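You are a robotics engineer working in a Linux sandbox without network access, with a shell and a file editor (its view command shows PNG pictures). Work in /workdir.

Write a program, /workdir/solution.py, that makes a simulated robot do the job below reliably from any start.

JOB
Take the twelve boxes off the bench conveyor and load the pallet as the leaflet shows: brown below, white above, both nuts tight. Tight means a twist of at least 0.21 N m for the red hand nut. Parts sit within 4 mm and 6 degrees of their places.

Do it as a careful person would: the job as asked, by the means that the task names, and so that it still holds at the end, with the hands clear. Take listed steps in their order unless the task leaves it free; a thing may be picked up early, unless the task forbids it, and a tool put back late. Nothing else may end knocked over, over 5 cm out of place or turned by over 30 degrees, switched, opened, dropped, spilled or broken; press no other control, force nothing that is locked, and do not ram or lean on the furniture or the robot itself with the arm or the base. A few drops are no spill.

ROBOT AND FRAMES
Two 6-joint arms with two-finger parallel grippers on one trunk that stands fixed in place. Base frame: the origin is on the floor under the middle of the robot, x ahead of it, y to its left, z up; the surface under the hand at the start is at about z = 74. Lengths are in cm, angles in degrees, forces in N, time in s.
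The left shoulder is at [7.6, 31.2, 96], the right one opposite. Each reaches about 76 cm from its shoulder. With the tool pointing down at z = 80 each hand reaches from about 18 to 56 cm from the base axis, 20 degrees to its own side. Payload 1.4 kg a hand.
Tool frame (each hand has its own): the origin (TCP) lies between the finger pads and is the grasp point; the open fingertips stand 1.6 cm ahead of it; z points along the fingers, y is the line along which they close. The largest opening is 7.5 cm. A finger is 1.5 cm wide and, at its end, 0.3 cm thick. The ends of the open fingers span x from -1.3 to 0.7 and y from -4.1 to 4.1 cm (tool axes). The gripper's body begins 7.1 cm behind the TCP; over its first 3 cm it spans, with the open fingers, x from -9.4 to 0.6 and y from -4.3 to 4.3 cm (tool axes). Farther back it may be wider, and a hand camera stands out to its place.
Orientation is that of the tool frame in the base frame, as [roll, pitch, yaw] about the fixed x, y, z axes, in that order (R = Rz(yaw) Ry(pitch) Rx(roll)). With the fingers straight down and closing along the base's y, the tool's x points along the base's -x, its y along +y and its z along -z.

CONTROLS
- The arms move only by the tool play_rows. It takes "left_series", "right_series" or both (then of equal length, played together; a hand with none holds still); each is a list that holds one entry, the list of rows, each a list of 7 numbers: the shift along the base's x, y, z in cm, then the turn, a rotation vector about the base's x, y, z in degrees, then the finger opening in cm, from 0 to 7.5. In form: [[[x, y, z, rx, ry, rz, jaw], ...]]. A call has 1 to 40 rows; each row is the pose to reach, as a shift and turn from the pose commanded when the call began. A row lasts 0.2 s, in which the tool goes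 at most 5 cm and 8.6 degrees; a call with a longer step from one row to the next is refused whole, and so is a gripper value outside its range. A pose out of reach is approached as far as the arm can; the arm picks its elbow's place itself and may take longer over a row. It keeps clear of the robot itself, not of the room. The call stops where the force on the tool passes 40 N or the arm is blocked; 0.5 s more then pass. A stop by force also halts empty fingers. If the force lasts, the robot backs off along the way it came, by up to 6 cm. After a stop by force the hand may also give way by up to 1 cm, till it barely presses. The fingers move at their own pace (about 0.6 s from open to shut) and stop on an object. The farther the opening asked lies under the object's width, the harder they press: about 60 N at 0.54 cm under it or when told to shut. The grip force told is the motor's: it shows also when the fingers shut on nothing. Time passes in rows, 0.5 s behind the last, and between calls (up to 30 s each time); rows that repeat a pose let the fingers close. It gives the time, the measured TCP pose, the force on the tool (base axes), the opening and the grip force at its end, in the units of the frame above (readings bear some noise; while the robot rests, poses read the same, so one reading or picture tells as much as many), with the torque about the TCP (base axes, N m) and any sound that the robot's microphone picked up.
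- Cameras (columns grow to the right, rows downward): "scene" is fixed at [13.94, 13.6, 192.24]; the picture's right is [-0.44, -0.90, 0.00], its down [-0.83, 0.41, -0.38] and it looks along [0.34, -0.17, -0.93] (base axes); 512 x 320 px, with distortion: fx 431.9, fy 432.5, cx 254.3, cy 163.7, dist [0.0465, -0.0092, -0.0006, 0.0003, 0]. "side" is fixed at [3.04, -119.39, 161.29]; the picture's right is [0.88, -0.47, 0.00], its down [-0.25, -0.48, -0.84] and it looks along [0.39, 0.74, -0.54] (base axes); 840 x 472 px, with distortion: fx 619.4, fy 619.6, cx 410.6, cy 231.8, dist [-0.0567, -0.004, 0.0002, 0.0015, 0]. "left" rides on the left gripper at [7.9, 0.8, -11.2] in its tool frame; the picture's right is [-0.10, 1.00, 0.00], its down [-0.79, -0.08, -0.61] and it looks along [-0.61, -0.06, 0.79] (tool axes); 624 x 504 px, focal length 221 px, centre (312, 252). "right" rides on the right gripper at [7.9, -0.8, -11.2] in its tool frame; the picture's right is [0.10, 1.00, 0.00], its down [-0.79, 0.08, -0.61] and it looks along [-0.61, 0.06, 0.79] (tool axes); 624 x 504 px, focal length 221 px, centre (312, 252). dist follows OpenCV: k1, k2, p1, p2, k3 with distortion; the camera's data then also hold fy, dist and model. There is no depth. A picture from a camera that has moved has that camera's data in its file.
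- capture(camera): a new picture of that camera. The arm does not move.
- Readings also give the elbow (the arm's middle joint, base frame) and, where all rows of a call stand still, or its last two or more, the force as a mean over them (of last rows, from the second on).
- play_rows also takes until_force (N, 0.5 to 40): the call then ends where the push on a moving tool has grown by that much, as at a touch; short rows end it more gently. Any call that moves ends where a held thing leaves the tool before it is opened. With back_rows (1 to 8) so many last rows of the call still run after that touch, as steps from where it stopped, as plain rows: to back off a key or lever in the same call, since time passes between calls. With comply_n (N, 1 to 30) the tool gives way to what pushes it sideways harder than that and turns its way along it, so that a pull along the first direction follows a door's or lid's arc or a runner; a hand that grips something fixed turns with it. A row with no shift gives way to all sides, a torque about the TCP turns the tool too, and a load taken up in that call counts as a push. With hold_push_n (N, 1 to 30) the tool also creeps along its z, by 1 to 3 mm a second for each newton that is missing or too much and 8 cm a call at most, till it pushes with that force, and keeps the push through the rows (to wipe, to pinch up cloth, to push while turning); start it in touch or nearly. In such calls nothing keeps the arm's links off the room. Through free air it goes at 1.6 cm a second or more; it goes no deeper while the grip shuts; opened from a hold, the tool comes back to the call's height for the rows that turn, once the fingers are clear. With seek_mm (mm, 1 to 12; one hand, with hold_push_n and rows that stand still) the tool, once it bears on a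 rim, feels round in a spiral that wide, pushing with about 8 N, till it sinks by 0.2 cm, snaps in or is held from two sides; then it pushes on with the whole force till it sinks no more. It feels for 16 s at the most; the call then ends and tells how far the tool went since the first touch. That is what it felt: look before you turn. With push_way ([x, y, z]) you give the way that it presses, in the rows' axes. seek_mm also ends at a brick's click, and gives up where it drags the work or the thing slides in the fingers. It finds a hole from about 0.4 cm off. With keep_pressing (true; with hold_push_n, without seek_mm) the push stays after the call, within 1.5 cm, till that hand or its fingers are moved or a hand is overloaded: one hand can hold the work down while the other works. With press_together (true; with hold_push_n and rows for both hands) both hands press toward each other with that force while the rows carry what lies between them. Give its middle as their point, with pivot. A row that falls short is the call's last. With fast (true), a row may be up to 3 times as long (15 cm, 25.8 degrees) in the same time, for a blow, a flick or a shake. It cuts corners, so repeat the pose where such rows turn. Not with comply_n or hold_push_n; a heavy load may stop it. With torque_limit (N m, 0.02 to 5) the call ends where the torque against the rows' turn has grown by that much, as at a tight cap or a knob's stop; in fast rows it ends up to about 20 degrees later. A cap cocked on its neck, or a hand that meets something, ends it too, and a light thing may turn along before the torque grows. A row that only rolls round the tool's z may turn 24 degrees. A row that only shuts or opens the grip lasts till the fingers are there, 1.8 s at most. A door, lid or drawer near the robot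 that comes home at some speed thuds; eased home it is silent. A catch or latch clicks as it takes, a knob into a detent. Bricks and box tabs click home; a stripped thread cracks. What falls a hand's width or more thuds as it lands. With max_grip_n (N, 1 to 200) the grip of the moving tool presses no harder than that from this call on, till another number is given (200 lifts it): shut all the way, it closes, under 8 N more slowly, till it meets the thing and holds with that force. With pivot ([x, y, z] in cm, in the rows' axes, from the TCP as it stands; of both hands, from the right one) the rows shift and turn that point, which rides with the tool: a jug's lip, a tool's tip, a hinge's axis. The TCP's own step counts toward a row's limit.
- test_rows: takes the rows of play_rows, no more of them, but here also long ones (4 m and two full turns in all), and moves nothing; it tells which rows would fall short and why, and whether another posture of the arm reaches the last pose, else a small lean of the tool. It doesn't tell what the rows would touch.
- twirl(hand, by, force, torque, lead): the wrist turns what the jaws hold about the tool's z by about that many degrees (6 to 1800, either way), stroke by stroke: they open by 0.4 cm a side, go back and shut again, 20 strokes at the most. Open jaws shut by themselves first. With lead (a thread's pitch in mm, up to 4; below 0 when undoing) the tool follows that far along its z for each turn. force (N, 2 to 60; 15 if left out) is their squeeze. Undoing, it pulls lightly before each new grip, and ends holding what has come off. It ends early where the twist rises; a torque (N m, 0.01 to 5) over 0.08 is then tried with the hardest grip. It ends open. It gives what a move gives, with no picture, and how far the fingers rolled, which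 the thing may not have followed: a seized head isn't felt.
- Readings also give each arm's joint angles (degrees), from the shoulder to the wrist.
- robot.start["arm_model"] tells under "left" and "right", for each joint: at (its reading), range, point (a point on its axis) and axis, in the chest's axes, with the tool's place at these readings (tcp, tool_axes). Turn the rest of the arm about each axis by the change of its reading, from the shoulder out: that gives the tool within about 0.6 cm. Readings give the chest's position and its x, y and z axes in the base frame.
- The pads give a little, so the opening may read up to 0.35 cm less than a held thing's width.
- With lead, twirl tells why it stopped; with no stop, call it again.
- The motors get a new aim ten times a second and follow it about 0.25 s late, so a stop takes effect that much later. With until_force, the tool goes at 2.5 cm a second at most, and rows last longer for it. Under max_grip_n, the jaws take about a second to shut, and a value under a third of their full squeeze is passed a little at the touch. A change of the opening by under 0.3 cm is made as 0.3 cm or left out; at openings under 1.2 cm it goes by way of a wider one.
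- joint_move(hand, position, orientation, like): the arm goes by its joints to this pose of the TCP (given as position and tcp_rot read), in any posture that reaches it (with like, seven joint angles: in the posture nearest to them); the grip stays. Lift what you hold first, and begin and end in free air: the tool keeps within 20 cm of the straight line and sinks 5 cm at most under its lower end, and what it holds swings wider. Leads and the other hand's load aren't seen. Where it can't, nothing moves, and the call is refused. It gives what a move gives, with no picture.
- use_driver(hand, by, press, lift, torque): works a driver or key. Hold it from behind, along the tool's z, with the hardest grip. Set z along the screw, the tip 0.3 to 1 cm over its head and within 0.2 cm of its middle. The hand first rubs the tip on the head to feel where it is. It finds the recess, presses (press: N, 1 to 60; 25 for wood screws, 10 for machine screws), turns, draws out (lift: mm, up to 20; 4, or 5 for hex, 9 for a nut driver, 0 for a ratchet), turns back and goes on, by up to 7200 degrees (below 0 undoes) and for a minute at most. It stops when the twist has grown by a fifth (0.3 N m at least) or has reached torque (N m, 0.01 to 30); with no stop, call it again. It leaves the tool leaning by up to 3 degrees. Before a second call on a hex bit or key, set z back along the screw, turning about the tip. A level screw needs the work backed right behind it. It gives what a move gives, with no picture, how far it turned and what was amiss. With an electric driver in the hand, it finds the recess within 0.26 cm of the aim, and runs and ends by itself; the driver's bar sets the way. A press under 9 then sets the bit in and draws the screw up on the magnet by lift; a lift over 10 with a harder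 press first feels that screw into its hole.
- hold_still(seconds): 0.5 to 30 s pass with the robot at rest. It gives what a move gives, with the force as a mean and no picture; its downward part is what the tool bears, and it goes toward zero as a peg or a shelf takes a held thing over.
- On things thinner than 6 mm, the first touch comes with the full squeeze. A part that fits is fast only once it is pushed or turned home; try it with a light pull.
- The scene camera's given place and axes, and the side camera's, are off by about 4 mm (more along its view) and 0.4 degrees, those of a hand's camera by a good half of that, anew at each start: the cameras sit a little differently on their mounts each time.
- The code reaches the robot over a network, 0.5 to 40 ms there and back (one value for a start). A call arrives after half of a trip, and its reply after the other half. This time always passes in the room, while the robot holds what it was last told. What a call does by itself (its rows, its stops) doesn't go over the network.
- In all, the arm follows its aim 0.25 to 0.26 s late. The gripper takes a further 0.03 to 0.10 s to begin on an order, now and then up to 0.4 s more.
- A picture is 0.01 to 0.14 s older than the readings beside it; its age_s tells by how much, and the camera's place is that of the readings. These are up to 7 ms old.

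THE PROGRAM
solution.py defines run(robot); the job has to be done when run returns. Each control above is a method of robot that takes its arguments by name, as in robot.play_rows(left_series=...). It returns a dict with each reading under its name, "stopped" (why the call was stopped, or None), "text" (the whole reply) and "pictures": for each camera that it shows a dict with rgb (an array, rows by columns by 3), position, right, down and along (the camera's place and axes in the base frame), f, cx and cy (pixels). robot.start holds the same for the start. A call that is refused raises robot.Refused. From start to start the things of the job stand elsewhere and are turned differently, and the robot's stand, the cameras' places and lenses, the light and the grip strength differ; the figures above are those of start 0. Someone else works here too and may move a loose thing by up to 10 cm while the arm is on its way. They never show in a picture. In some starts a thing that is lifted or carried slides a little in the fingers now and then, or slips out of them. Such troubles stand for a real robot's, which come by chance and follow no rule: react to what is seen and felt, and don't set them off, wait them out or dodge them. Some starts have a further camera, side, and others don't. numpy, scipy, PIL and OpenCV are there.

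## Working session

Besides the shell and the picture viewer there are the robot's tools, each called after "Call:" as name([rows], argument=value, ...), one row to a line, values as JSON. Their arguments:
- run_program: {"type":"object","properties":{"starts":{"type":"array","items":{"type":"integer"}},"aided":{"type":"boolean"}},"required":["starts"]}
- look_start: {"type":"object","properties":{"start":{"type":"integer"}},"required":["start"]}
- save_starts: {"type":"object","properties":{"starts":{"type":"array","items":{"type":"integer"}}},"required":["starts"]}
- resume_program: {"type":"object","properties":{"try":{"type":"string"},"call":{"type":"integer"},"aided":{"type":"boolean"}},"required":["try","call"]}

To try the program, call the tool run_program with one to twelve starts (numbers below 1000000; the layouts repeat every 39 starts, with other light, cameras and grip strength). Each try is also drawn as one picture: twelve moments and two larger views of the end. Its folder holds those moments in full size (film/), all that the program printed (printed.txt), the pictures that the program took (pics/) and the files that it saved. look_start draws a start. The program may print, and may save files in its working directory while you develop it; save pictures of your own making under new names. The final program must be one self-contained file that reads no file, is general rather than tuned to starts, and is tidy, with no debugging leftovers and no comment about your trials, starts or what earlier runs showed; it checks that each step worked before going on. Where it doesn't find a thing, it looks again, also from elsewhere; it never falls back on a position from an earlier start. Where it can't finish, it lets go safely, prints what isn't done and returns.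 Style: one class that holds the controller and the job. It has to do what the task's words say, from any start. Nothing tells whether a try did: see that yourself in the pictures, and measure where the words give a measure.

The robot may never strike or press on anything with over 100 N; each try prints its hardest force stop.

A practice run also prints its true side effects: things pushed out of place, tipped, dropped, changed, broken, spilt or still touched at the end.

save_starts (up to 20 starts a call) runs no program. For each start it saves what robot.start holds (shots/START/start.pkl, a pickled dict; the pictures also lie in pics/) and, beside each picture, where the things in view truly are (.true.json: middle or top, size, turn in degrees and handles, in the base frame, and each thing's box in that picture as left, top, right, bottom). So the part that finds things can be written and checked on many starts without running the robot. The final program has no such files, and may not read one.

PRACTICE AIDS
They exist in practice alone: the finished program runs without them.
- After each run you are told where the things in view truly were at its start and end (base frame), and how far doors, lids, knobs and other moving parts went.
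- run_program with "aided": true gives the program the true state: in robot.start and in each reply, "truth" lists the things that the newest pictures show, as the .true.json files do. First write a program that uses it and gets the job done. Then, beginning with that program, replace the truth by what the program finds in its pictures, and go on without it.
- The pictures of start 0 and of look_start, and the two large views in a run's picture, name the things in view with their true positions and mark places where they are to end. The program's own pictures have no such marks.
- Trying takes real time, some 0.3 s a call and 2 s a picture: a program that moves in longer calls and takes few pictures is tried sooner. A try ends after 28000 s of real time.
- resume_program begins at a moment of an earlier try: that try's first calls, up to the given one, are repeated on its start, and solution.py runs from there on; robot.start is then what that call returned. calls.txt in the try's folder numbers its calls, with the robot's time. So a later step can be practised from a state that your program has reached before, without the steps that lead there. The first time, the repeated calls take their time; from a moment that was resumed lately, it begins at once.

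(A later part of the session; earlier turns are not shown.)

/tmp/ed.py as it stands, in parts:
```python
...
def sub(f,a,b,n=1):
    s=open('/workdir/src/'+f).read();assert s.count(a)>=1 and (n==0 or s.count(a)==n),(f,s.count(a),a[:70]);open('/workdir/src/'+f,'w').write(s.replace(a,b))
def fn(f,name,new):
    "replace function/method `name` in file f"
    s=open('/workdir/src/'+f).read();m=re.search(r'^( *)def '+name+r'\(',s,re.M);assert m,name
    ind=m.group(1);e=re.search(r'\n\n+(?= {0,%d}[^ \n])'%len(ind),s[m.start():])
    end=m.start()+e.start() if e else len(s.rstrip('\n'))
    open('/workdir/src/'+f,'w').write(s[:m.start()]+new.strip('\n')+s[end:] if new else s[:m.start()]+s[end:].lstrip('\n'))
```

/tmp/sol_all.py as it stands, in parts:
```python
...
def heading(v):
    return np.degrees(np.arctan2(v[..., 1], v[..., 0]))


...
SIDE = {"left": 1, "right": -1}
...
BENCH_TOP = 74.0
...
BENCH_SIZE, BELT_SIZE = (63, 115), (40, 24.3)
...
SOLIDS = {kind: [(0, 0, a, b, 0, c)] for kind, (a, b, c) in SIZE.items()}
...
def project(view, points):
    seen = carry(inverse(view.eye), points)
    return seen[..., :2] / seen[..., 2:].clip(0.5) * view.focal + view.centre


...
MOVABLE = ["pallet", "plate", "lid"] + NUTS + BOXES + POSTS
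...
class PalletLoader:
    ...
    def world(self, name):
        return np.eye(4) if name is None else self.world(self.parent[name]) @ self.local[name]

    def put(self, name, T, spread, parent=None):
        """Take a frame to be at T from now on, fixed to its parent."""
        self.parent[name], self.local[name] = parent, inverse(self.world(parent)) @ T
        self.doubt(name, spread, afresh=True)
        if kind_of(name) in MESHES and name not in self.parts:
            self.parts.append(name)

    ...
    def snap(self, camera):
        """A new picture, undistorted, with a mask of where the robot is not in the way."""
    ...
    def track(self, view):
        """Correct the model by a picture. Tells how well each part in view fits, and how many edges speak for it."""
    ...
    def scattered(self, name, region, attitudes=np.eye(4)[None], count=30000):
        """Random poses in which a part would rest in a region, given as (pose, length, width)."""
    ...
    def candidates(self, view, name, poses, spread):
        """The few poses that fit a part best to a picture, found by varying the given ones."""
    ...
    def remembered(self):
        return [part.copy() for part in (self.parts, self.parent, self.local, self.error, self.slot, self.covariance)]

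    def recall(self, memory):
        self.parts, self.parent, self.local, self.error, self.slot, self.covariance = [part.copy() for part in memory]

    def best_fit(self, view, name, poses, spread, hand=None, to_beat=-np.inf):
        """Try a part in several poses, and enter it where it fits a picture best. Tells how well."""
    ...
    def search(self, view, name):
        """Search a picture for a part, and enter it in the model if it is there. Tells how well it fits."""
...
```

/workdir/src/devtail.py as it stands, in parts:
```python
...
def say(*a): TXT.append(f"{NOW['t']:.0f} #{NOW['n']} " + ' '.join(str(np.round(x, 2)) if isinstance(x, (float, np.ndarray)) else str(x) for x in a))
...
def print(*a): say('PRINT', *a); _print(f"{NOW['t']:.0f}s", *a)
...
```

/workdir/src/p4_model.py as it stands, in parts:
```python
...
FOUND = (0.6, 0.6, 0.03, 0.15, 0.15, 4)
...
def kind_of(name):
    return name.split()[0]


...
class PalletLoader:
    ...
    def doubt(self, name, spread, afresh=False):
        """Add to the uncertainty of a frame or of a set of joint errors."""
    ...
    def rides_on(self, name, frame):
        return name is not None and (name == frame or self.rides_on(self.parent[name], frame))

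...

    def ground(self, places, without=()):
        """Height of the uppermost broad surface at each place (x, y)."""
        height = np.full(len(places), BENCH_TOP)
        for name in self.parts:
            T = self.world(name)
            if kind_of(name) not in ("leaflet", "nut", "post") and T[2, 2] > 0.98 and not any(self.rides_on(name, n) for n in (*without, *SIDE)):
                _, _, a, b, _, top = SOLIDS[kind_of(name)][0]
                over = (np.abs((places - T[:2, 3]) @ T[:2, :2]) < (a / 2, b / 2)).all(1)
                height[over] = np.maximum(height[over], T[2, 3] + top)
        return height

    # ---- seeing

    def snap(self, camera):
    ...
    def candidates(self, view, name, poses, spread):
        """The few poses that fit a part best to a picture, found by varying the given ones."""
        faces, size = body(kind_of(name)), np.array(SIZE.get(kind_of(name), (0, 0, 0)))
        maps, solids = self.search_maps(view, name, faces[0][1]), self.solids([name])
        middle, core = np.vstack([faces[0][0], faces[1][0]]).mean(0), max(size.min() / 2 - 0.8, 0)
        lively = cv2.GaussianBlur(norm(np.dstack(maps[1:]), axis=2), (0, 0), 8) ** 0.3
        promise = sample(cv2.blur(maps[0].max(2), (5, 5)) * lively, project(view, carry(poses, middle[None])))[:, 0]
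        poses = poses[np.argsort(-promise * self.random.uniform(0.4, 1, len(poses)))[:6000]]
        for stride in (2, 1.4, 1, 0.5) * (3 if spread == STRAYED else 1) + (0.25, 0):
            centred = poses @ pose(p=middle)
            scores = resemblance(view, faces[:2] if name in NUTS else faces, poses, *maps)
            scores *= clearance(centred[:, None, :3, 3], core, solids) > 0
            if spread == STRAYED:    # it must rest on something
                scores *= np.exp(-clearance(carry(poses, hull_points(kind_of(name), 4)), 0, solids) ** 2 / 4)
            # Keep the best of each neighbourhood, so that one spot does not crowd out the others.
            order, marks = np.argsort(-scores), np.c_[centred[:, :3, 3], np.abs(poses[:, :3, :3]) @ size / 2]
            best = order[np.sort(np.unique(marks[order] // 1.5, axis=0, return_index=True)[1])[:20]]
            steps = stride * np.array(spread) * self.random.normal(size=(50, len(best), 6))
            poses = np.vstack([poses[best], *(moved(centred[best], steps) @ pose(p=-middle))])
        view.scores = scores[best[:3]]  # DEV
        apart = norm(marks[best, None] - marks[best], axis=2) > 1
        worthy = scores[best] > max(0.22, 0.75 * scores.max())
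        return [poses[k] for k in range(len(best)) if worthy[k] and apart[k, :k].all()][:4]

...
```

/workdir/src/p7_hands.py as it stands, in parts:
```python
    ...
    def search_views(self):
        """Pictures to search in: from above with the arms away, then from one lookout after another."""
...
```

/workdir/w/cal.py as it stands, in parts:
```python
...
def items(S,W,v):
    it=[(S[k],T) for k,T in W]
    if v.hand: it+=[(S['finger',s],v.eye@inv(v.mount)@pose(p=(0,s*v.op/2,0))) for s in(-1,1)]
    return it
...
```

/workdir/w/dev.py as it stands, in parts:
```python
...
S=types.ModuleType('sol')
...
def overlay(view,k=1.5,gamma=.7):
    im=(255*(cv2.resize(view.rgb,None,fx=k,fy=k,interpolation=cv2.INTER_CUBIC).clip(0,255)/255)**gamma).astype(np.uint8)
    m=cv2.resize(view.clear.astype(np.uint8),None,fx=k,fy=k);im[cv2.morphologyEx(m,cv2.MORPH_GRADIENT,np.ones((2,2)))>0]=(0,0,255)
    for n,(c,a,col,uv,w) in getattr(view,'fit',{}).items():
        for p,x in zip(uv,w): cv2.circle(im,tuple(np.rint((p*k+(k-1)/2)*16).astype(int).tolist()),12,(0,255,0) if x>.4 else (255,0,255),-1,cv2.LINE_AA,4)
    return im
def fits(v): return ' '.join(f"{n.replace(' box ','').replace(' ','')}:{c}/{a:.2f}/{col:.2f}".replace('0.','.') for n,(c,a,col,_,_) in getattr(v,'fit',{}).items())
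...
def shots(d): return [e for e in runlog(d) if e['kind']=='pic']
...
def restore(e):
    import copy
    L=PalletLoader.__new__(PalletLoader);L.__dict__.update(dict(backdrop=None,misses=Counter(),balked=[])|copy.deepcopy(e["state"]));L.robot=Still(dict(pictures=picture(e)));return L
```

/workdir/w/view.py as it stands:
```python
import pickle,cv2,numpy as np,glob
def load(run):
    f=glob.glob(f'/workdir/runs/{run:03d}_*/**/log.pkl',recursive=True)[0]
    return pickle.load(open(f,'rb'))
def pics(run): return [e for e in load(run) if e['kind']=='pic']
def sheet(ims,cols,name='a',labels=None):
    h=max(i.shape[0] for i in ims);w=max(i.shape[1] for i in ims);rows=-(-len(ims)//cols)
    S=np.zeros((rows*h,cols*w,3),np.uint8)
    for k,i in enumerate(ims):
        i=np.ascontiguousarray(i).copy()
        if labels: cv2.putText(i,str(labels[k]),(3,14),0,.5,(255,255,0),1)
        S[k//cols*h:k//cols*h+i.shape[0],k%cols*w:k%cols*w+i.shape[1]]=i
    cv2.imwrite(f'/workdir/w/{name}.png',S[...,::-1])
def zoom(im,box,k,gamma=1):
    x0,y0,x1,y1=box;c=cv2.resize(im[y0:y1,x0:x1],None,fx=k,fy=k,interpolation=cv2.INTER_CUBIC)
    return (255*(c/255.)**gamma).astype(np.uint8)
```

```bash
cd /workdir/src; cat p7_hands.py p8_pallet.py p8a_nuts.py p9_job.py
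```

```text
    # ---- finding things

    def search_views(self):
        """Pictures to search in: from above with the arms away, then from one lookout after another."""
        for hand in SIDE:
            self.park(hand)
        yield self.snap("scene")
        for hand in SIDE:
            for point in carry(self.world("bench") @ inverse(shift(*FURNITURE["bench"])), np.array(LOOKOUTS[hand])):
                with suppress(RuntimeError):
                    view = self.peer_at(hand, point)
                    yield self.snap("scene")
                    yield view

    def find(self, names):
        """Find those of these parts whose place is not known."""
        views = self.search_views()
        while missing := [name for name in names if name not in self.parts]:
            view = next(views, None)
            if view is None:
                raise RuntimeError("not found: " + ", ".join(missing))
            for name in missing:
                fit = self.search(view, name)  # DEV
                say('  search', view.frame, name, fit, self.world(name)[:3, 2:].T.ravel() if fit else '') if len(missing) < 17 or not fit else None; continue  # DEV
                self.search(view, name)

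    def examine(self, *names):
        """Take a close look at these parts, and make sure where they are."""
        point = np.mean([carry(self.world(name), hull_points(kind_of(name))).mean(0) for name in names], 0)
        hand = min(SIDE, key=lambda hand: norm(point - SHOULDER[hand]))
        self.confirm(self.peer_at(hand, point), *names)

    def take_stock(self):
        """Check from above that the loose parts are where the model has them, and find the others."""
        loose = [name for name in MOVABLE if name not in self.stowed]
        for name, fit in self.track(next(self.search_views())).fits.items():
            if name in loose and fit < FAIR:
                self.forget(name)
        lost = [name for name in loose if name not in self.parts]
        self.find(lost)
        for name in lost:
            self.examine(name)

    def look(self, hand):
        """Correct the model by a picture of a hand's camera. If little fits, the arm may be far off its readings."""
        view, before, best = self.snap(hand), self.remembered(), Record(support=-np.inf)
        for share in (0, 0.3, 0.6):
            self.recall(before)
            self.doubt(hand + " base", share * np.repeat((1.6, 0), 3))
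            self.doubt((hand, "offset"), share * np.array(JOINT_ERRORS["offset"]))
            verdict = self.track(view)
            if sum(verdict.support.values()) > best.support + 40:
                view.verdict, best = verdict, Record(support=sum(verdict.support.values()), memory=self.remembered())
            say('  REALIGN', share, verdict.overall, view.verdict is verdict) if share or verdict.overall < 0.42 else None  # DEV
            if view.verdict.overall > (FAIR + CLEAR) / 2:
                break
        in_place = [fit > FAIR for name, fit in view.verdict.fits.items() if self.parent[name] in (None, "rack")]
        if len(in_place) >= 3 and np.mean(in_place) <= 0.5 and view.verdict.overall < FAIR:
            self.recall(before)
            raise RuntimeError(f"the {hand} camera does not see what it should")
        self.recall(best.memory)
        return view

    def check_grip(self, view, name):
        """Find out from a picture whether a held part has slid in the fingers. Tells how well it fits."""
        hand, fit = self.parent[name], view.verdict.fits.get(name, GOOD)
        if name in POSTS:    # only its ends show how it is turned, so even a good fit proves little
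            slides = spin(y=(-24, -16, -8, 8, 16, 24))
        elif fit < CLEAR:
            slides = moved(spin(y=np.linspace(-24, 24, 13)), self.random.normal(size=(13, 6)) * SLID)
        else:
            return fit
        poses = self.world(hand) @ shift(z=PINCH) @ slides @ shift(z=-PINCH) @ self.local[name]
        was = self.local[name]  # DEV
        fit = self.best_fit(view, name, poses, SLID, hand, view.verdict.support[name] + (3 if name in POSTS else 8)) or fit
        say('  REGRIP', name, fit, difference(was, self.local[name])) if was is not self.local[name] else None  # DEV
        return fit

    def confirm(self, view, *names):
        """Make sure by a hand camera's picture where these parts are."""
        say('  look', {n: np.round([view.fit.get(n, [0])[0], view.verdict.fits.get(n, -1)], 2).tolist() for n in names}, 'bad', [n for n, f in view.verdict.fits.items() if f < FAIR])  # DEV
        for name in names:
            fit, needed = view.verdict.fits.get(name, GOOD), FAIR
            if self.parent[name] in SIDE:
                fit, needed = self.check_grip(view, name), POOR
            elif name in self.parent.values():
                needed = POOR
            elif fit < CLEAR:
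                T = self.world(name)  # DEV
                fit = self.search(view, name) or fit
                say('  REFIT', name, fit, difference(T, self.world(name)))  # DEV
            if fit < needed * 0.8 ** self.misses[name]:    # what keeps turning up again is just hard to see
                self.misses[name] += 1
                if needed == FAIR:
                    self.forget(name)
                raise RuntimeError(f"{name} is not where it was")

    # ---- picking and placing

    def close_on(self, hand, name, width, force):
        """Shut the fingers, wait till they press steadily, and make sure that they have met something."""
        reply = self.play(hand, self.posture(hand), jaw=0, hold=2, max_grip_n=force)
        for _ in range(8):
            before = self.opening[hand]
            if reply[hand + "_gripper_force"] > 20 and before < width + 0.03:
                break
            reply = self.robot.hold_still(seconds=0.6)
            self.take_reply(reply, [])
            if reply[hand + "_gripper_force"] > 15 and self.opening[hand] > before - 0.03:
                break
        say('  closed', self.opening[hand], reply[hand + "_gripper_force"])  # DEV
        if self.opening[hand] < width - 0.6:
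            raise RuntimeError(f"the fingers missed {name}")

    def let_go(self, hand, opening):
        """Ease off, open the fingers and draw them clear."""
        self.glide(hand, self.world(hand), free=False)
        self.trim[hand] = self.trim[hand].clip(-0.3, 0.3)
        self.glide(hand, self.world(hand), jaw=opening, hold=1, free=False)
        name = self.load(hand)
        if name:
            self.put(name, self.world(name), SET_DOWN)
        self.glide(hand, backed(self.world(hand), HOVER), pace=1.2, hold=1)

    def come_over(self, hand, name, approach, opening):
        """Hover over a part and look. Tells whether the part lies as it did when the approach was planned."""
        self.park(OTHER[hand])
        planned = self.world(name) @ approach
        self.travel(hand, backed(planned, HOVER), opening)
        self.doubt(name, JOSTLED)
        self.confirm(self.look(hand), name)
        return norm(difference(planned, self.world(name) @ approach) * (1, 1, 1, 0.15, 0.15, 0.15)) < 1

    def reach_down(self, hand, target):
        """Lower the hovering hand, and make sure that nothing was in its way."""
        self.glide(hand, backed(target, HOVER - 0.5), target)
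        say('  at grip', difference(target, self.world(hand)))  # DEV
        if norm(difference(target, self.world(hand))[:3]) > 0.3:
            self.glide(hand, target)
        if norm(difference(target, self.world(hand))[:3]) > 0.7:
            raise RuntimeError(f"something is in the way of the {hand} fingers")

    def pick(self, move):
        """Take up the part over which the hand hovers, and see how it sits in the fingers."""
        hand, name = move.hand, move.name
        target = self.world(name) @ move.approach
        self.reach_down(hand, target)
        self.close_on(hand, name, move.width, GRIP_FORCE[kind_of(name)])
        as_it_stood = inverse(self.world(hand)) @ self.world(name)
        # Closing squares the part with the fingers and centres it between them.
        miss = difference(np.eye(4), inverse(target) @ self.world(hand)) * (1, 0, 1, 0, 1, 0)
        self.put(name, self.world(hand) @ inverse(move.grip @ moved(np.eye(4), miss)), IN_GRIP, hand)
        self.glide(hand, backed(target, HOVER), hold=1)
        if self.opening[hand] > move.width + 0.3:
            self.put(name, self.world(hand) @ as_it_stood, STRAYED, hand)
        was = self.local[name]  # DEV
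        self.check_grip(self.look(hand), name)
        say('  lifted', self.opening[hand], 'in hand', difference(was, self.local[name]), 'trim', self.trim[hand])  # DEV

    def place(self, hand, name, seat):
        held = Record(tools=inverse(self.local[name])[None], width=np.array([self.opening[hand]]))
        (cost,), (turn,), (opening,) = self.place_costs(hand, name, held, seat)
        if np.isinf(cost):
            raise RuntimeError(f"{name} cannot be placed as it is held")
        say('  place', cost, difference(np.eye(4), turn), opening)  # DEV

        def aim(height, x=0, y=0):
            return shift(x, y, height) @ self.world(seat.parent) @ seat.local @ turn @ inverse(self.local[name])

        def offset():
            return difference(self.world(seat.parent) @ seat.local @ turn, self.world(name))

        self.travel(hand, aim(seat.entry + 1.5))
        for attempt in range(6):
            # Below this height it is in. A box that hangs askew in the fingers reads a little high.
            level = max(seat.entry - 0.4, min(0.17 + 0.15 * attempt, 0.5)) if seat.parent else np.inf
            self.doubt(name, np.array(SLID) / 2)
            was = self.local[name]  # DEV
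            if seat.parent:
                self.confirm(self.look(hand), name, "pallet")
            else:
                self.check_grip(self.look(hand), name)
            say('  hover', offset(), 'slid', difference(was, self.local[name]))  # DEV
            if seat.entry:
                self.settle(hand, aim(seat.entry + 0.6), 0.25 if name in BOXES else 0.15)
                say('  settled', offset())  # DEV
            self.glide(hand, aim(seat.entry - 1), pace=0.5, free=False)
            say('  down', offset())  # DEV
            if offset()[2] > level:
                angles = np.arange(14) + self.random.uniform(0, 7)
                radii = np.r_[np.linspace(0.15, 0.5, 13), 0]
                self.glide(hand, *aim(seat.entry - 1, radii * np.cos(angles), radii * np.sin(angles)), free=False)
                say('  wiggled', offset())  # DEV
            if offset()[2] < level:
                break
            self.glide(hand, aim(seat.entry + 0.8), hold=1)
            self.doubt(seat.parent, JOSTLED)
        else:
            raise RuntimeError(f"{name} does not go in")
        if seat.entry > POCKET_DEPTH:
            self.glide(hand, aim(-1), free=False)
            say('  home', offset())  # DEV
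        self.let_go(hand, opening)
        if seat.parent:
            self.doubt(seat.parent, JOSTLED)
        self.put(name, self.world(seat.parent) @ seat.local, SET_DOWN, seat.parent)
        self.confirm(self.look(hand), name)

    def sits(self, name, seat):
        """Whether a part is seen to be in a seat."""
        T = self.world(name)
        off = difference(nearest(self.world(seat.parent) @ seat.local @ symmetries(kind_of(name)), T), T)
        self.off = off if norm(off[:3]) < 3 else getattr(self, 'off', None)  # DEV
        if name in NUTS:
            return norm(off[:2]) < 0.6 and -THREAD_RUN - 0.5 < off[2] < 0.5 and norm(off[3:5]) < 12
        return norm(off[:2]) < 0.36 and -0.5 < off[2] < 0.25 and norm(off[3:]) < 5

    # ---- getting out of trouble

    def put_down(self, hand):
        """Set what a hand holds on a free spot nearby."""
        name = self.load(hand)
        tools = self.free_spots(name, self.world(name)) @ inverse(self.local[name])
        cost, opening = self.stances(hand, tools, shift(z=HOVER) @ tools, np.full(len(tools), self.opening[hand]),
                                     self.solids([name]))
        if not np.isfinite(cost).any():
            raise RuntimeError(f"there is no room to put {name} down")
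        k = (cost + norm(tools[:, :3, 3] - self.world(hand)[:3, 3], axis=1) / 5).argmin()
        self.travel(hand, shift(z=HOVER) @ tools[k])
        self.glide(hand, shift(z=-1) @ tools[k], pace=0.5, free=False)
        self.let_go(hand, opening[k])
        self.doubt(name, STRAYED)

    def withdraw(self, hand):
        """Get a hand out of whatever it was doing, empty it and park it."""
        self.trim[hand] = np.zeros(6)
        if self.load(hand) and self.opening[hand] < EMPTY:
            self.forget(self.load(hand))
        if not self.load(hand) and not self.jaw[hand]:
            self.let_go(hand, self.opening[hand] + 1)
        for _ in range(4):
            if self.gaps(hand, self.posture(hand), self.opening[hand], self.solids([hand])) < 2:
                with suppress(RuntimeError):
                    self.glide(hand, shift(z=3) @ self.world(hand))
        if self.load(hand):
            self.put_down(hand)
        self.park(hand)

    def stand_clear(self):
        self.take_reply(self.robot.hold_still(seconds=1), [])
        for hand in SIDE:
            if not self.parked(hand):
                self.withdraw(hand)


    # ---- shifting the pallet

    def haul(self, holds, costs, width, motion):
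        """Slide the pallet. holds are tool poses on it; the fingers pinch a width there, or else push."""
        T, others, options = self.world("pallet"), self.solids(["pallet"]), []
        ends, overshot = (moved(T, share * motion) @ holds for share in (1, 1 + 1.5 / norm(motion[:3]).clip(1)))
        for hand in SIDE:
            cost, opening = self.stances(hand, T @ holds, backed(T @ holds, HOVER), width + 0 * costs, self.solids())
            cost += costs + self.stances(hand, ends, overshot, width + 0 * costs, others)[0]
            options.append((cost.min(), hand, holds[cost.argmin()], opening[cost.argmin()]))
        cost, hand, hold, opening = min(options)
        say('HAUL', hand, motion, 'cost', cost, hold[:3, 3], hold[:3, 2], hold[:3, 1], opening)  # DEV
        if np.isinf(cost):
            raise RuntimeError("no arm can get at the pallet")
        if not self.come_over(hand, "pallet", hold, opening if width else 0):
            return
        T = self.world("pallet")
        self.reach_down(hand, T @ hold)
        if width:
            self.close_on(hand, "pallet", width, GRIP_FORCE["pallet"])
        self.doubt("pallet", HAULED)
        for share in np.linspace(0.1, 1.2, 12).clip(0, 1):    # each step makes up for what the joints gave
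            before = self.world(hand)
            self.glide(hand, moved(T, share * motion) @ hold, pace=2)
            self.local["pallet"] = shift(*difference(before, self.world(hand))[:2]) @ self.local["pallet"]
            say('  haul', share, difference(moved(T, share * motion) @ hold, self.world(hand)), 'trim', self.trim[hand], self.opening[hand])  # DEV
        self.trim[hand] = np.zeros(6)
        self.let_go(hand, opening)
        self.take_stock()
        say('  hauled', difference(T, self.world("pallet")))  # DEV

    def draw_up_pallet(self):
        """Draw the empty pallet up by a corner socket, if its far side is hard to reach."""
        holds = np.array([shift(*socket, DECK + 0.7) @ spin(z=yaw) @ spin(x=pitch) @ spin(y=tilt) @ FINGERTIPS_DOWN
                          for socket, yaw, pitch, tilt in product(SOCKETS, (0, 180), range(-36, 37, 4), (-8, 0, 8))])
        motions = np.array([(-x, 0, 0, 0, 0, turn) for x in np.arange(0, 14, 0.5) for turn in (0, -4, 4, -9, 9)])
        for _ in range(6):
            T = self.world("pallet")
            goals = moved(T, motions)
            gaps = clearance(carry(goals, hull_points("pallet")), 0, self.solids(["pallet", "bench"] + NUTS))
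            beyond = carry(goals, np.c_[SOCKETS, np.zeros(4)])[..., 0].max(1) - EASY_REACH
            askew = np.interp(np.abs(difference(self.home, goals)[:, 5]), (10, 23, 40), (0, 1, 40))
            cost = beyond.clip(0) + askew + np.abs(motions) @ np.full(6, 0.15) + 1.2 * motions.any(1)
            k = np.where(gaps >= min(gaps[0], 1.5), cost, np.inf).argmin()
            if k == 0:
                return
            lane = [("pallet", shift(0, y) @ P) for P in (T, shift(-3) @ goals[k]) for y in (-2, 2)]
            in_the_way = [name for name in NUTS
                          if clearance(self.world(name)[None, :3, 3], NUT[0] / 2, self.solids(self.parts, lane)) < 0.5]
            if in_the_way:
                self.carry_out(self.move_aside(in_the_way[0], keep_clear=lane))
            else:
                self.haul(holds, 40 * (1 + holds[:, 2, 2]), 2.6, motions[k])

    def push_back_pallet(self):
        """Push the loaded pallet back to where it stood, low down on its front."""
        spots = [(-9, 0, 1.2)] + [(-8.4, y, 3.6) for y in (-5, -2.4, 2.4, 5)]    # a runner; the boxes, above the rack
        holds = np.array([spin(z=side) @ shift(*spot) @ spin(z=yaw) @ spin(y=-lean) @ spin(z=roll) @ FINGERTIPS_DOWN
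                          for side, spot, yaw, lean, roll in
                          product((-90, 90), spots, range(-30, 31, 15), range(30, 61, 5), (-90, -70, 70, 90))])
        tips = (holds @ shift(z=FINGER[0][0]))[:, :3, 3]
        for _ in range(6):
            T = self.world("pallet")
            way = difference(T, self.home)
            distance = norm(way[:2])
            if distance < 3.8 or way[0] < 0.7 * distance:
                return
            # A push off the middle turns it back as well.
            lever = np.cross(tips @ T[:3, :3].T, way[:3])[:, 2] / distance
            costs = 1.5 * np.abs(lever - np.clip(way[5] / 3, -5, 5)) - 12 * holds[:, 2, 2]
            self.haul(holds, costs, 0, way * (1, 1, 0, 0, 0, 0) * min(distance + 1, 8) / distance)
        raise RuntimeError("the pallet does not slide back")

    # ---- tightening

    def best_stroke(self, name, seat):
        """The easiest way to turn a nut: the hand, and its poses along one stroke in the pallet's frame."""
        strokes, yaws = [], -np.arange(0, 360, 7.5)
        for hand, tilt in product(SIDE, range(-40, 1, 4)):
            holds = seat.local @ spin(z=yaws) @ shift(z=1.45 - tilt / 120) @ spin(y=tilt) @ DOWN @ shift(z=-PINCH)
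            tools = self.world("pallet") @ holds
            cost, _ = self.stances(hand, tools, shift(z=1) @ tools, np.full(len(yaws), NUT[0]), self.solids([name]))
            for first, count in product(range(len(yaws)), (6, 12, 18, 24)):
                k = (first + np.arange(count + 1)) % len(yaws)
                strokes.append(Record(cost=cost[k].max() + 120 / count + (tilt / 14) ** 2, hand=hand, holds=holds[k]))
        stroke = cheapest(strokes)
        say('STROKE', name, stroke.hand, stroke.cost, len(stroke.holds), stroke.holds[0, :3, 2])  # DEV
        if np.isinf(stroke.cost):
            raise RuntimeError(f"no arm can turn {name}")
        return stroke

    def turn_once(self, hand, name, tools, snug):
        """Grip a nut, turn it through the tool poses or till it is tight, and go back. Tells angle and twist."""
        self.close_on(hand, name, NUT[0], FULL_GRIP)
        done = twist = 0
        while done < len(tools) - 1 and twist < TIGHT:
            ahead = tools[done + 1:done + (2 if snug or twist > SNUG else 5)]
            reply = self.glide(hand, *shift(z=-0.2) @ ahead, pace=2, free=False)
            done += len(ahead)
            lag = difference(tools[done], self.world(hand))[5]
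            twist = (WRIST_STIFFNESS * lag + reply[hand + "_torque"][2]) / 2
            say('  turn', done, difference(tools[done], self.world(hand)), np.array(reply[hand + "_torque"]), twist, self.opening[hand])  # DEV
        self.glide(hand, self.world(hand), jaw=NUT[0] + 2.2, hold=1, free=False)
        self.glide(hand, *tools[done::-1], pace=2, hold=1)
        return abs(difference(tools[0], tools[1])[5]) * done, twist

    def tighten(self, rod):
        """Run the nut on a rod down and tighten it. It is done when a fresh grip at once meets that twist again."""
        def off_seat(nut):
            return (inverse(self.world("pallet") @ seat.local) @ self.world(nut))[:3, 3]

        seat = Record(parent="pallet", local=shift(*rod, NUT_LEVEL))
        name = min(NUTS, key=lambda nut: norm(off_seat(nut)))
        stroke = self.best_stroke(name, seat)
        hand, turned, angle, twists = stroke.hand, 0, 0, [0]
        self.come_over(hand, "pallet", stroke.holds[0], NUT[0] + 2.2)
        self.reach_down(hand, self.world("pallet") @ stroke.holds[0])
        while min(twists[-2:]) < TIGHT or angle > 50:
            if turned > 9 * 360:
                raise RuntimeError(f"{name} does not get tight")
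            angle, twist = self.turn_once(hand, name, self.world("pallet") @ stroke.holds, twists[-1] > SNUG)
            turned += angle
            twists.append(twist)
            self.doubt(name, (0.02, 0.02, angle / 1500, 0.5, 0.5, 0))
            if turned % 360 < angle or twist >= TIGHT:
                self.confirm(self.look(hand), "pallet")
                say('  height', turned, off_seat(name))  # DEV
        self.glide(hand, backed(self.world(hand), HOVER), hold=1)
        if off_seat(name)[2] > 0.7 * THREAD_RUN:
            raise RuntimeError(f"{name} sticks above the lid")
        print(f"{name} holds a twist of {twists[-1]:.2f} N m")

    # ---- the job

    def survey(self):
        """Find everything on the bench, and learn the arms' errors from pictures of it."""
        if "rack" not in self.parts:
            self.put("bench", shift(50, 0, BENCH_TOP + ROD_TOP + 1), 0.1)    # stay above whatever may stand there
            for hand in SIDE:
                self.park(hand)
            self.put("bench", shift(54, -18, BENCH_TOP), 0.1)
            self.find(["rack"])
        self.find(MOVABLE)
        for hand in SIDE:
            for point in carry(self.world("rack"), np.array(LOOKOUTS[hand][:2])):
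                self.peer_at(hand, point)
        view = next(self.search_views())
        drawing = self.draw(view)
        loose = np.append(np.isin(self.parts, MOVABLE), False)[drawing.owner][drawing.ids[::2, ::2]]
        self.home, self.backdrop = self.world("pallet"), view.rgb * (view.clear & ~loose)[..., None]

    def seats(self, parent, places, height, entry):
        """Seats on the pallet or the plate, the farthest first. entry is the height at which their guides begin."""
        T = self.world(parent)
        return [Record(parent=parent, local=shift(*place, height), entry=entry)
                for place in sorted(places, key=lambda place: -(T[:2, :2] @ place) @ (1, 0.1))]

    def carry_out(self, move):
        """Make a planned move, unless a closer look shows that the part lies otherwise."""
        if np.isinf(move.cost):
            raise RuntimeError("a part is in the way and cannot be moved")
        say('MOVE', move.hand, move.name, self.world(move.name)[:2, 3], '->', move.seat.parent, move.seat.local[:2, 3], 'cost', move.cost, 'grip', move.grip[:3, 3], move.grip[:3, 2], 'pitch', norm(difference(move.grip, move.approach)[3:]), 'open', move.opening)  # DEV
        if self.come_over(move.hand, move.name, move.approach, move.opening) and not self.sits(move.name, move.seat):
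            self.pick(move)
            self.place(move.hand, move.name, move.seat)
            say('  sits', self.sits(move.name, move.seat), self.off)  # DEV

    def stow(self, names, *where):
        """Carry out a step of the leaflet: bring these parts into their seats, and look them over."""
        checked = False
        for _ in range(3 * len(names) + 6):
            seats = self.seats(*where)
            sitting = np.array([[self.sits(name, seat) for seat in seats] for name in names])
            loose = [name for name, row in zip(names, sitting) if not row.any()]
            if loose:
                on_pallet = [name for name in loose if self.over_pallet(name)]
                self.carry_out(self.next_move(on_pallet or loose, seats[sitting.any(0).argmin()]))
            elif not checked:
                for name in names:
                    self.put(name, self.world(name), SET_DOWN, seats[0].parent)
                self.examine(*names)
            else:
                self.stowed += names
                return
            checked = not loose
        raise RuntimeError(f"a {kind_of(names[0])} part does not stay in its seat")

    def over_pallet(self, name):
        points = carry(inverse(self.world("pallet")) @ self.world(name), hull_points(kind_of(name)))
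        return (np.abs(points[:, :2]) < np.array(SIZE["pallet"][:2]) / 2).all(1).any()

    def persist(self, step, *arguments):
        """Carry out a step. After trouble, stand clear, look at everything and go on. Tells whether it worked."""
        for attempt in range(8):
            try:
                if attempt:
                    self.stand_clear()
                if attempt and self.home is not None:
                    self.take_stock()
                step(*arguments)
                return True
            except (RuntimeError, self.robot.Refused) as trouble:
                print("Trouble:", trouble)
                self.balked += [self.world(hand) for hand in SIDE if not self.parked(hand)]
        return False

    def steps(self):
        return [("survey the bench", self.survey),
                ("bring the pallet within reach", self.draw_up_pallet),
                ("load the brown boxes", self.stow, BOXES[:6], "pallet", POCKETS, DECK, POCKET_DEPTH),
                ("lay the plate on", self.stow, ["plate"], "pallet", [(0, 0)], PLATE_LEVEL, ROD_TOP - PLATE_LEVEL),
                ("load the white boxes", self.stow, BOXES[6:], "plate", POCKETS, SIZE["plate"][2], POCKET_DEPTH),
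                ("set the corner posts", self.stow, POSTS, "pallet", SOCKETS, DECK, SOCKET_DEPTH),
                ("lay the lid on", self.stow, ["lid"], "pallet", [(0, 0)], LID_LEVEL, ROD_TOP - LID_LEVEL),
                ("put the nuts on", self.stow, NUTS, "pallet", RODS, NUT_LEVEL + THREAD_RUN, NUT[2] - THREAD_RUN),
                ("tighten the first nut", self.tighten, RODS[0]),
                ("tighten the second nut", self.tighten, RODS[1]),
                ("put the pallet back", self.push_back_pallet),
                ("clear the hands", self.stand_clear)]

    def work(self, steps):
        while steps and self.persist(*steps[0][1:]):
            say('DONE', steps[0][0])  # DEV
            del steps[0]
        if steps:
            print("Not done:", "; ".join(step[0] for step in steps))
            with suppress(RuntimeError, self.robot.Refused):
                self.stand_clear()


def run(robot):
    loader = PalletLoader(robot)
    loader.work(loader.steps())
```

```bash
cd /workdir/w; ls -t | head -40; cat ed.py; cat dev.py; cat t21.py; cat lg; ls ../runs | tail -20; df -h /workdir | tail -1
```

```text
t40.py
a.png
o1.txt
t39.py
t38.py
i2.pkl
i1.pkl
t37.py
t36.py
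t35.py
rq.py
t34.py
t33.py
t32.py
o2.txt
t31.py
t30.py
dry.py
worlds.pkl
mkworlds.py
dev.py
t25.py
t24.py
t23.py
mkres.py
t22.py
t21.py
pk.py
t20.py
t19.py
t4.py
t18.py
t6.py
b.png
ed.py
t16.py
t17.py
t15.py
verd0.pkl
verd1.pkl
import re
def sub(f,a,b,n=1):
    s=open('/workdir/src/'+f).read();assert s.count(a)>=1 and (n==0 or s.count(a)==n),(f,s.count(a),a[:70]);open('/workdir/src/'+f,'w').write(s.replace(a,b))
def fn(f,name,new):
    "replace function/method `name` in file f"
    s=open('/workdir/src/'+f).read();m=re.search(r'^( *)def '+name+r'\(',s,re.M);assert m,name
    ind=m.group(1);e=re.search(r'\n\n+(?= {0,%d}[^ \n])'%len(ind),s[m.start():])
    end=m.start()+e.start() if e else len(s.rstrip('\n'))
    open('/workdir/src/'+f,'w').write(s[:m.start()]+new.strip('\n')+s[end:] if new else s[:m.start()]+s[end:].lstrip('\n'))
import sys,glob,pickle,time,json,types
import numpy as np,cv2
np.set_printoptions(precision=2,suppress=True,linewidth=200)
from view import sheet,zoom,pics,load
S=types.ModuleType('sol')
open('/tmp/sol_all.py','w').write(''.join(open(f).read() for f in sorted(glob.glob('/workdir/src/p[0-9]*.py'))))
exec(compile(open('/tmp/sol_all.py').read(),'/tmp/sol_all.py','exec'),S.__dict__)
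globals().update({k:v for k,v in S.__dict__.items() if not k.startswith('__')})
class Still:
    class Refused(Exception): pass
    def __init__(s,start): s.start=start;s.pics=start.get('pictures')
    def capture(s,camera): return dict(pictures=s.pics)
def truth(s): return list({(t['name'],tuple(t['centre'])):t for f in glob.glob(f'/workdir/shots/{s}/pics/000_*.true.json') for t in json.load(open(f))['things']}.values())
def overlay(view,k=1.5,gamma=.7):
    im=(255*(cv2.resize(view.rgb,None,fx=k,fy=k,interpolation=cv2.INTER_CUBIC).clip(0,255)/255)**gamma).astype(np.uint8)
    m=cv2.resize(view.clear.astype(np.uint8),None,fx=k,fy=k);im[cv2.morphologyEx(m,cv2.MORPH_GRADIENT,np.ones((2,2)))>0]=(0,0,255)
    for n,(c,a,col,uv,w) in getattr(view,'fit',{}).items():
        for p,x in zip(uv,w): cv2.circle(im,tuple(np.rint((p*k+(k-1)/2)*16).astype(int).tolist()),12,(0,255,0) if x>.4 else (255,0,255),-1,cv2.LINE_AA,4)
    return im
def fits(v): return ' '.join(f"{n.replace(' box ','').replace(' ','')}:{c}/{a:.2f}/{col:.2f}".replace('0.','.') for n,(c,a,col,_,_) in getattr(v,'fit',{}).items())
def runlog(d): return pickle.load(open(glob.glob(f'/workdir/runs/{d}/log.pkl')[0],'rb'))
def shots(d): return [e for e in runlog(d) if e['kind']=='pic']
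def picture(e): return {e['cam']:dict(e['pic'],rgb=cv2.imdecode(e['pic']['rgb'],1))}
def restore(e):
    import copy
    L=PalletLoader.__new__(PalletLoader);L.__dict__.update(dict(backdrop=None,misses=Counter(),balked=[])|copy.deepcopy(e["state"]));L.robot=Still(dict(pictures=picture(e)));return L
# initial scene search vs truth
from dev import *
S.say=lambda *a:0
ims=[]
for d in sys.argv[1:]:
    sh=shots(d);e=sh[1];tr=e['truth'];out=[]
    for rep in range(2):
      L=restore(e);v=L.snap('scene')
      if rep: L.random=np.random.default_rng(5)
      for n in MOVABLE[:17]:
        f=L.search(v,n)
        if not f: out.append(n+' missing');continue
        if n in BOXES:
            err=min(norm(L.world(n)[:2,3]-t['centre'][:2]) for t in tr if t['name'].startswith(n[:5]))
            if err>1.6 or v.scores[0]<.6 or f<.48: out.append(f"{n} err{err:.1f} s{v.scores} f{f:.2f} {L.world(n)[:3,3]}")
      if not rep: ims.append(overlay(v,2))
    print(d,out)
sheet(ims[:2],2)
#!/bin/sh
# lg RUN [n]: tail of log
sed 's/brown box /b/g; s/white box /w/g; s/\.0,/,/g; s/   */ /g; s/\[ /[/g; s/ \]/]/g; s/\([[ -]\)0\./\1./g' /workdir/runs/$1/log.txt | cut -c1-${3:-190} | tail -${2:-8}
015_start42
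015_start59
015_start65
015_start72
016_start10
016_start26
016_start4
016_start59
017_start4
018_start4
019_start4
020_start4
021_start4
022_start4
023_start11
023_start16
023_start26
023_start3
023_start46
023_start51
/dev/vda        252G  7.1G   75G   9% /
```

```bash
cd /workdir/w; cat t40.py; python t21.py 023_start46 023_start3 023_start11; head -20 ../runs/023_start46/log.txt | cut -c1-200
```

```text
from dev import *
S.say=lambda *a:0
def errs(L,tr):
    P,Q,N=[],[],[]
    for n in L.parts:
        if n in BOXES+['pallet','plate']+POSTS:
            k={'plate':'layer'}.get(n,kind_of(n));c=[t for t in tr if k in t['name'] and norm(L.world(n)[:2,3]-t['centre'][:2])<2.5]
            if c: P.append(L.world(n)[:2,3]);Q.append(c[0]['centre'][:2]);N.append(n)
    P,Q=np.array(P),np.array(Q);p,q=(P-P.mean(0))@(1,1j),(Q-Q.mean(0))@(1,1j);r=(p.conj()*q).sum();r/=abs(r);d=p*r-q
    return N,np.c_[d.real,d.imag],np.degrees(np.angle(r))
def sd(L,a,b):
    rows=solve(twist_basis(L.world(a)),L.leverage(a)-L.leverage(b));return np.sqrt(np.diag(rows@L.covariance@rows.T))
for d in sys.argv[1:]:
    sh=shots(d);tr=sh[1]['truth']
    for e in ([e for e in sh if e['cam']!='scene'][0],[e for e in sh if e['cam']!='scene'][4]):
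        L=restore(e);N,D,a=errs(L,tr);print(d,e['n'],'rot %.2f'%a,'sd',sd(L,'brown box 1','pallet')[[0,1,5]],sd(L,'plate','pallet')[[0,1,5]],' '.join(f"{n[0]}{n[-1]}:{x:.1f},{y:.1f}".replace('0.','.') for n,(x,y) in zip(N,D)),L.local['conveyor'][:3,3])
023_start46 ['plate missing', 'lid missing', 'plate missing', 'lid missing']
023_start3 ['white box 6 err2.8 s[0.85 0.84 0.65] f0.40 [37.99 12.9  78.66]']
023_start11 []
9 #5   search scene camera rack 0.67 [ -0.01   0.03   1.    38.3  -11.55  74.11]
47 #19 DONE survey the bench
47 #19 HAUL right [-7.5  0.   0.   0.   0.   9. ] cost 2.57 [-13.17   6.83   4.34] [ 0.14 -0.14 -0.98] [-0.   -0.99  0.14] 4.8
51 #21   look {'pallet': [1672.0, 0.72]} bad []
53 #22   at grip [-0.03 -0.01  0.12  0.07  0.1   0.13]
54 #23   closed 2.3 37.8
55 #24   haul 0.1 [ 0.52 -0.01  0.18  0.29 -0.8  -0.93] trim [ 0.1  -0.06  0.17  0.4  -0.15 -0.66] 2.3
56 #25   haul 0.2 [ 0.76  0.04  0.22  0.57 -0.96 -1.62] trim [ 0.09 -0.15  0.57  0.93 -0.35 -2.25] 2.3
56 #26   haul 0.3 [ 0.66 -0.    0.15  0.38 -1.4  -1.48] trim [ 0.09 -0.11  0.48  2.41 -0.47 -3.68] 2.34
57 #27   haul 0.4 [ 0.73  0.01  0.22  0.26 -1.53 -0.2 ] trim [ 0.1  -0.13  0.64  3.56 -0.68 -3.8 ] 2.37
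58 #28   haul 0.5 [ 0.14 -0.18  0.18 -0.1  -0.46  0.13] trim [ 0.21 -0.04  0.66  3.62 -0.68 -3.6 ] 2.34
59 #29   haul 0.6 [ 0.37 -0.09  0.15 -0.11 -0.56 -0.37] trim [ 0.22 -0.04  0.84  3.73 -0.64 -3.78] 2.34
60 #30   haul 0.7 [ 0.41 -0.11  0.19  0.16 -0.78 -0.49] trim [ 0.29 -0.02  0.95  4.03 -0.73 -3.98] 2.37
61 #31   haul 0.8 [ 0.19  0.02  0.15 -0.05 -0.73 -0.09] trim [ 0.27  0.16  0.81  4.52 -0.74 -4.04] 2.4
62 #32   haul 0.9 [ 0.22  0.08  0.13 -0.04 -0.51 -0.06] trim [ 0.21  0.22  0.82  4.71 -0.74 -4.15] 2.43
62 #33   haul 1.0 [ 0.33 -0.01  0.16  0.06 -0.4  -0.15] trim [ 0.2   0.2   1.11  4.71 -0.77 -4.22] 2.43
63 #34   haul 1.0 [ 0.18  0.03  0.14 -0.03 -0.3  -0.03] trim [ 0.17  0.24  1.2   4.71 -0.77 -4.27] 2.43
64 #35   haul 1.0 [ 0.18 -0.05  0.09 -0.03 -0.3  -0.13] trim [ 0.18  0.25  1.27  4.75 -0.77 -4.31] 2.43
72 #41   hauled [-5.4  -1.12 -0.   -0.    0.    3.87]
72 #41 HAUL right [-2.  0.  0.  0.  0.  4.] cost 2.42 [-12.94   6.84   4.35] [-0.   -0.14 -0.99] [-0.   -0.99  0.14] 4.8
```

```bash
cd /workdir/w; cat > t41.py <<'E'
from dev import *
S.say=lambda *a:0
d=sys.argv[1]
sh=shots(d);print([(e['n'],e['cam'],len(e['state']['parts'])) for e in sh[:8]])
e=sh[1];tr=e['truth']
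print([(t['name'],t['centre']) for t in tr if 'box' not in t['name']])
L=restore(e);v=L.snap('scene')
for n in MOVABLE[:3]:
    f=L.search(v,n);print(n,f,v.scores,fits(v),L.world(n)[:3,3] if f else '')
sheet([overlay(v,2.5)],1)
E
python t41.py 023_start46
```

```text
[(5, 'scene', 1), (6, 'scene', 8), (8, 'left', 25), (10, 'left', 25), (14, 'right', 25), (16, 'right', 25), (19, 'scene', 25), (21, 'right', 25)]
[('transit pallet', [58.2, -15.1, 81.8]), ('layer plate', [42.3, -47.2, 75.8]), ('corner post', [39.0, -2.7, 80.2]), ('corner post', [39.0, -7.9, 80.2])]
pallet 0.7001601307326116 [0.93 0.9  0.88] pallet:169/.70/1.00 rack:61/.73/.94 post4:13/.72/.93 post1:11/.67/.96 post3:11/.74/.94 post2:10/.73/.93 conveyor:392/.53/.89 [ 57.34 -15.75  74.49]
plate 0 [0.15 0.15 0.15] pallet:169/.70/1.00 rack:61/.73/.94 post4:13/.72/.93 post1:11/.67/.96 post3:11/.74/.94 post2:10/.73/.93 conveyor:392/.53/.89 
lid 0 [0.12 0.12 0.12] pallet:169/.70/1.00 rack:61/.73/.94 post4:13/.72/.93 post1:11/.67/.96 post3:11/.74/.94 post2:10/.73/.93 conveyor:392/.53/.89 
```

```bash
cd /workdir/w; python - <<'E'
from ed import *
sub('p4_model.py',"max(size.min() / 2 - 0.8, 0)","size.min() / 2 - 0.8")
fn('p4_model.py','ground','''
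    def ground(self, places, without=()):
        """Height of the uppermost broad surface at each place (x, y)."""
        height = np.full(len(places), BENCH_TOP - 1)
        for name in self.parts:
            T, ignored = self.world(name), any(self.rides_on(name, other) for other in (*without, *SIDE))
            if kind_of(name) not in ("leaflet", "nut", "post") and T[2, 2] > 0.98 and not ignored:
                _, _, a, b, _, top = SOLIDS[kind_of(name)][0]
                local = (places - T[:2, 3]) @ T[:2, :2]
                over = (np.abs(local) < (a / 2, b / 2)).all(1) | (name == "bench")
                height = np.maximum(height, over * (T[2, 3] + top + local @ T[2, :2]))
        return height
''')
fn('p7_hands.py','find','''
    def find(self, names):
        """Find those of these parts whose place is not known. Tells which they were."""
        views, sought = self.search_views(), [name for name in names if name not in self.parts]
        while missing := [name for name in sought if name not in self.parts]:
            view = next(views, None)
            if view is None:
                raise RuntimeError("not found: " + ", ".join(missing))
            for name in missing:
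                fit = self.search(view, name)  # DEV
                say('  search', view.frame, name, fit, self.world(name)[:3, 2:].T.ravel() if fit else '') if len(missing) < 17 or not fit else None; continue  # DEV
                self.search(view, name)
        for name in sought:    # one picture, however often it is used, tells no more than this
            self.doubt(name, np.array(FOUND) / 3)
        return sought
''')
sub('p7_hands.py','''        lost = [name for name in loose if name not in self.parts]
        self.find(lost)
        for name in lost:
''','''        for name in self.find(loose):
''')
E
python t21.py 023_start46 023_start3 023_start11 023_start16 023_start26 023_start51
```

```text
023_start46 []
023_start3 ['white box 6 err2.8 s[0.85 0.83 0.69] f0.41 [37.83 12.83 78.83]', 'white box 6 err2.7 s[0.85 0.84 0.66] f0.40 [37.84 12.98 78.8 ]']
023_start11 []
023_start16 []
023_start26 []
023_start51 []
```

```bash
cd /workdir/w; cat > t41.py <<'E'
from dev import *
S.say=lambda *a:0
d=sys.argv[1]
sh=shots(d)
e=sh[1];tr=e['truth']
print([(t['name'],t['centre'],t.get('turn')) for t in tr if 'white' in t['name']])
L=restore(e);v=L.snap('scene')
for n in MOVABLE[:16]:
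    f=L.search(v,n)
    if 'white' in n: print(n,f,v.scores,L.world(n)[:3,3],heading(L.world(n)[:3,0]))
n=MOVABLE[16]
poses=L.scattered(n,(L.world('conveyor'),*BELT_SIZE))
c=L.candidates(v,n,poses,FOUND)
ims=[]
for T in c:
    m=L.remembered();f=L.best_fit(v,n,[T],FOUND);print(T[:3,3],heading(T[:3,0]),f,fits(v).split('white6')[1][:14],L.world(n)[:3,3] if f else 0);L.recall(m)
    p=project(v,T[None,:3,3])[0];im=overlay(v,6);x,y=(p*6).astype(int);ims.append(im[max(y-250,0):y+150,max(x-200,0):x+200])
sheet(ims,len(ims))
E
python t41.py 023_start3
```

```text
[('white coupon box', [43.7, 28.0, 81.7], None), ('white coupon box', [50.1, 28.1, 81.7], None), ('white coupon box', [61.8, 28.8, 81.7], None), ('white coupon box', [37.4, 15.6, 81.7], None), ('white coupon box', [57.6, 15.9, 81.7], None), ('white coupon box', [69.3, 16.3, 81.7], None)]
white box 1 0.6451426609014363 [0.96 0.94 0.94] [57.8  15.19 78.52] 89.5805882248499
white box 2 0.5960411217350227 [0.96 0.92 0.92] [69.58 15.59 78.57] 84.72588829308408
white box 3 0.583631555024477 [0.91 0.9  0.85] [62.09 28.19 78.45] -89.02402019024373
white box 4 0.562453194167144 [0.85 0.85 0.84] [50.26 27.38 78.75] -89.07582905747732
white box 5 0.5071223698683613 [0.84 0.83 0.82] [43.89 27.18 78.76] -89.10502937527755
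[37.86 14.69 78.76] -91.58194389973971 0.5033589361336177 :47/.50/.97 wh [37.84 14.8  78.77]
[37.96 12.91 78.83] 92.40945852678537 0.41296177600000356 :47/.41/.99 wh [37.83 12.83 78.83]
```

```bash
cd /workdir/w; cat >> t41.py <<'E'
for T in c+c:
    m=L.remembered();L.put(n,T,FOUND);L.doubt(n,(0,0,.08,1,1,0));vd=L.track(v);print(round(sum(vd.support.values()),1),{k:round(x,1) for k,x in vd.support.items()});L.recall(m)
E
python t41.py 023_start3 | tail -4 | sed 's/np.float64//g'
```

```text
166.2 {'pallet': np.float32(19.3), 'lid': np.float32(19.7), 'plate': np.float32(14.0), 'brown box 5': np.float32(13.0), 'rack': np.float32(13.0), 'brown box 4': np.float32(13.9), 'brown box 3': np.float32(11.6), 'brown box 6': np.float32(14.2), 'white box 4': np.float32(3.6), 'white box 5': np.float32(2.1), 'white box 3': np.float32(4.3), 'white box 6': np.float32(-0.4), 'white box 1': np.float32(7.0), 'brown box 1': np.float32(11.8), 'brown box 2': np.float32(8.7), 'white box 2': np.float32(3.7), 'nut 1': np.float32(4.1), 'nut 2': np.float32(3.8), 'post 2': np.float32(3.0), 'post 4': np.float32(1.6), 'post 3': np.float32(2.3), 'post 1': np.float32(2.5), 'conveyor': np.float32(-10.6)}
169.4 {'pallet': np.float32(19.3), 'lid': np.float32(19.7), 'plate': np.float32(14.0), 'brown box 5': np.float32(12.8), 'rack': np.float32(13.0), 'brown box 4': np.float32(13.6), 'brown box 3': np.float32(11.6), 'brown box 6': np.float32(14.2), 'white box 4': np.float32(3.2), 'white box 5': np.float32(2.1), 'white box 3': np.float32(4.3), 'white box 6': np.float32(-4.6), 'white box 1': np.float32(7.0), 'brown box 2': np.float32(8.2), 'brown box 1': np.float32(11.8), 'white box 2': np.float32(3.7), 'nut 1': np.float32(4.1), 'nut 2': np.float32(3.8), 'post 2': np.float32(3.0), 'post 4': np.float32(1.7),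 'post 3': np.float32(2.3), 'post 1': np.float32(2.5), 'conveyor': np.float32(-2.0)}
166.2 {'pallet': np.float32(19.3), 'lid': np.float32(19.7), 'plate': np.float32(14.0), 'brown box 5': np.float32(13.0), 'rack': np.float32(13.0), 'brown box 4': np.float32(13.9), 'brown box 3': np.float32(11.6), 'brown box 6': np.float32(14.2), 'white box 4': np.float32(3.6), 'white box 5': np.float32(2.1), 'white box 3': np.float32(4.3), 'white box 6': np.float32(-0.4), 'white box 1': np.float32(7.0), 'brown box 1': np.float32(11.8), 'brown box 2': np.float32(8.7), 'white box 2': np.float32(3.7), 'nut 1': np.float32(4.1), 'nut 2': np.float32(3.8), 'post 2': np.float32(3.0), 'post 4': np.float32(1.6), 'post 3': np.float32(2.3), 'post 1': np.float32(2.5), 'conveyor': np.float32(-10.6)}
169.4 {'pallet': np.float32(19.3), 'lid': np.float32(19.7), 'plate': np.float32(14.0), 'brown box 5': np.float32(12.8), 'rack': np.float32(13.0), 'brown box 4': np.float32(13.6), 'brown box 3': np.float32(11.6), 'brown box 6': np.float32(14.2), 'white box 4': np.float32(3.2), 'white box 5': np.float32(2.1), 'white box 3': np.float32(4.3), 'white box 6': np.float32(-4.6), 'white box 1': np.float32(7.0), 'brown box 2': np.float32(8.2), 'brown box 1': np.float32(11.8), 'white box 2': np.float32(3.7), 'nut 1': np.float32(4.1), 'nut 2': np.float32(3.8), 'post 2': np.float32(3.0), 'post 4': np.float32(1.7), 'post 3': np.float32(2.3), 'post 1': np.float32(2.5), 'conveyor': np.float32(-2.0)}
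```

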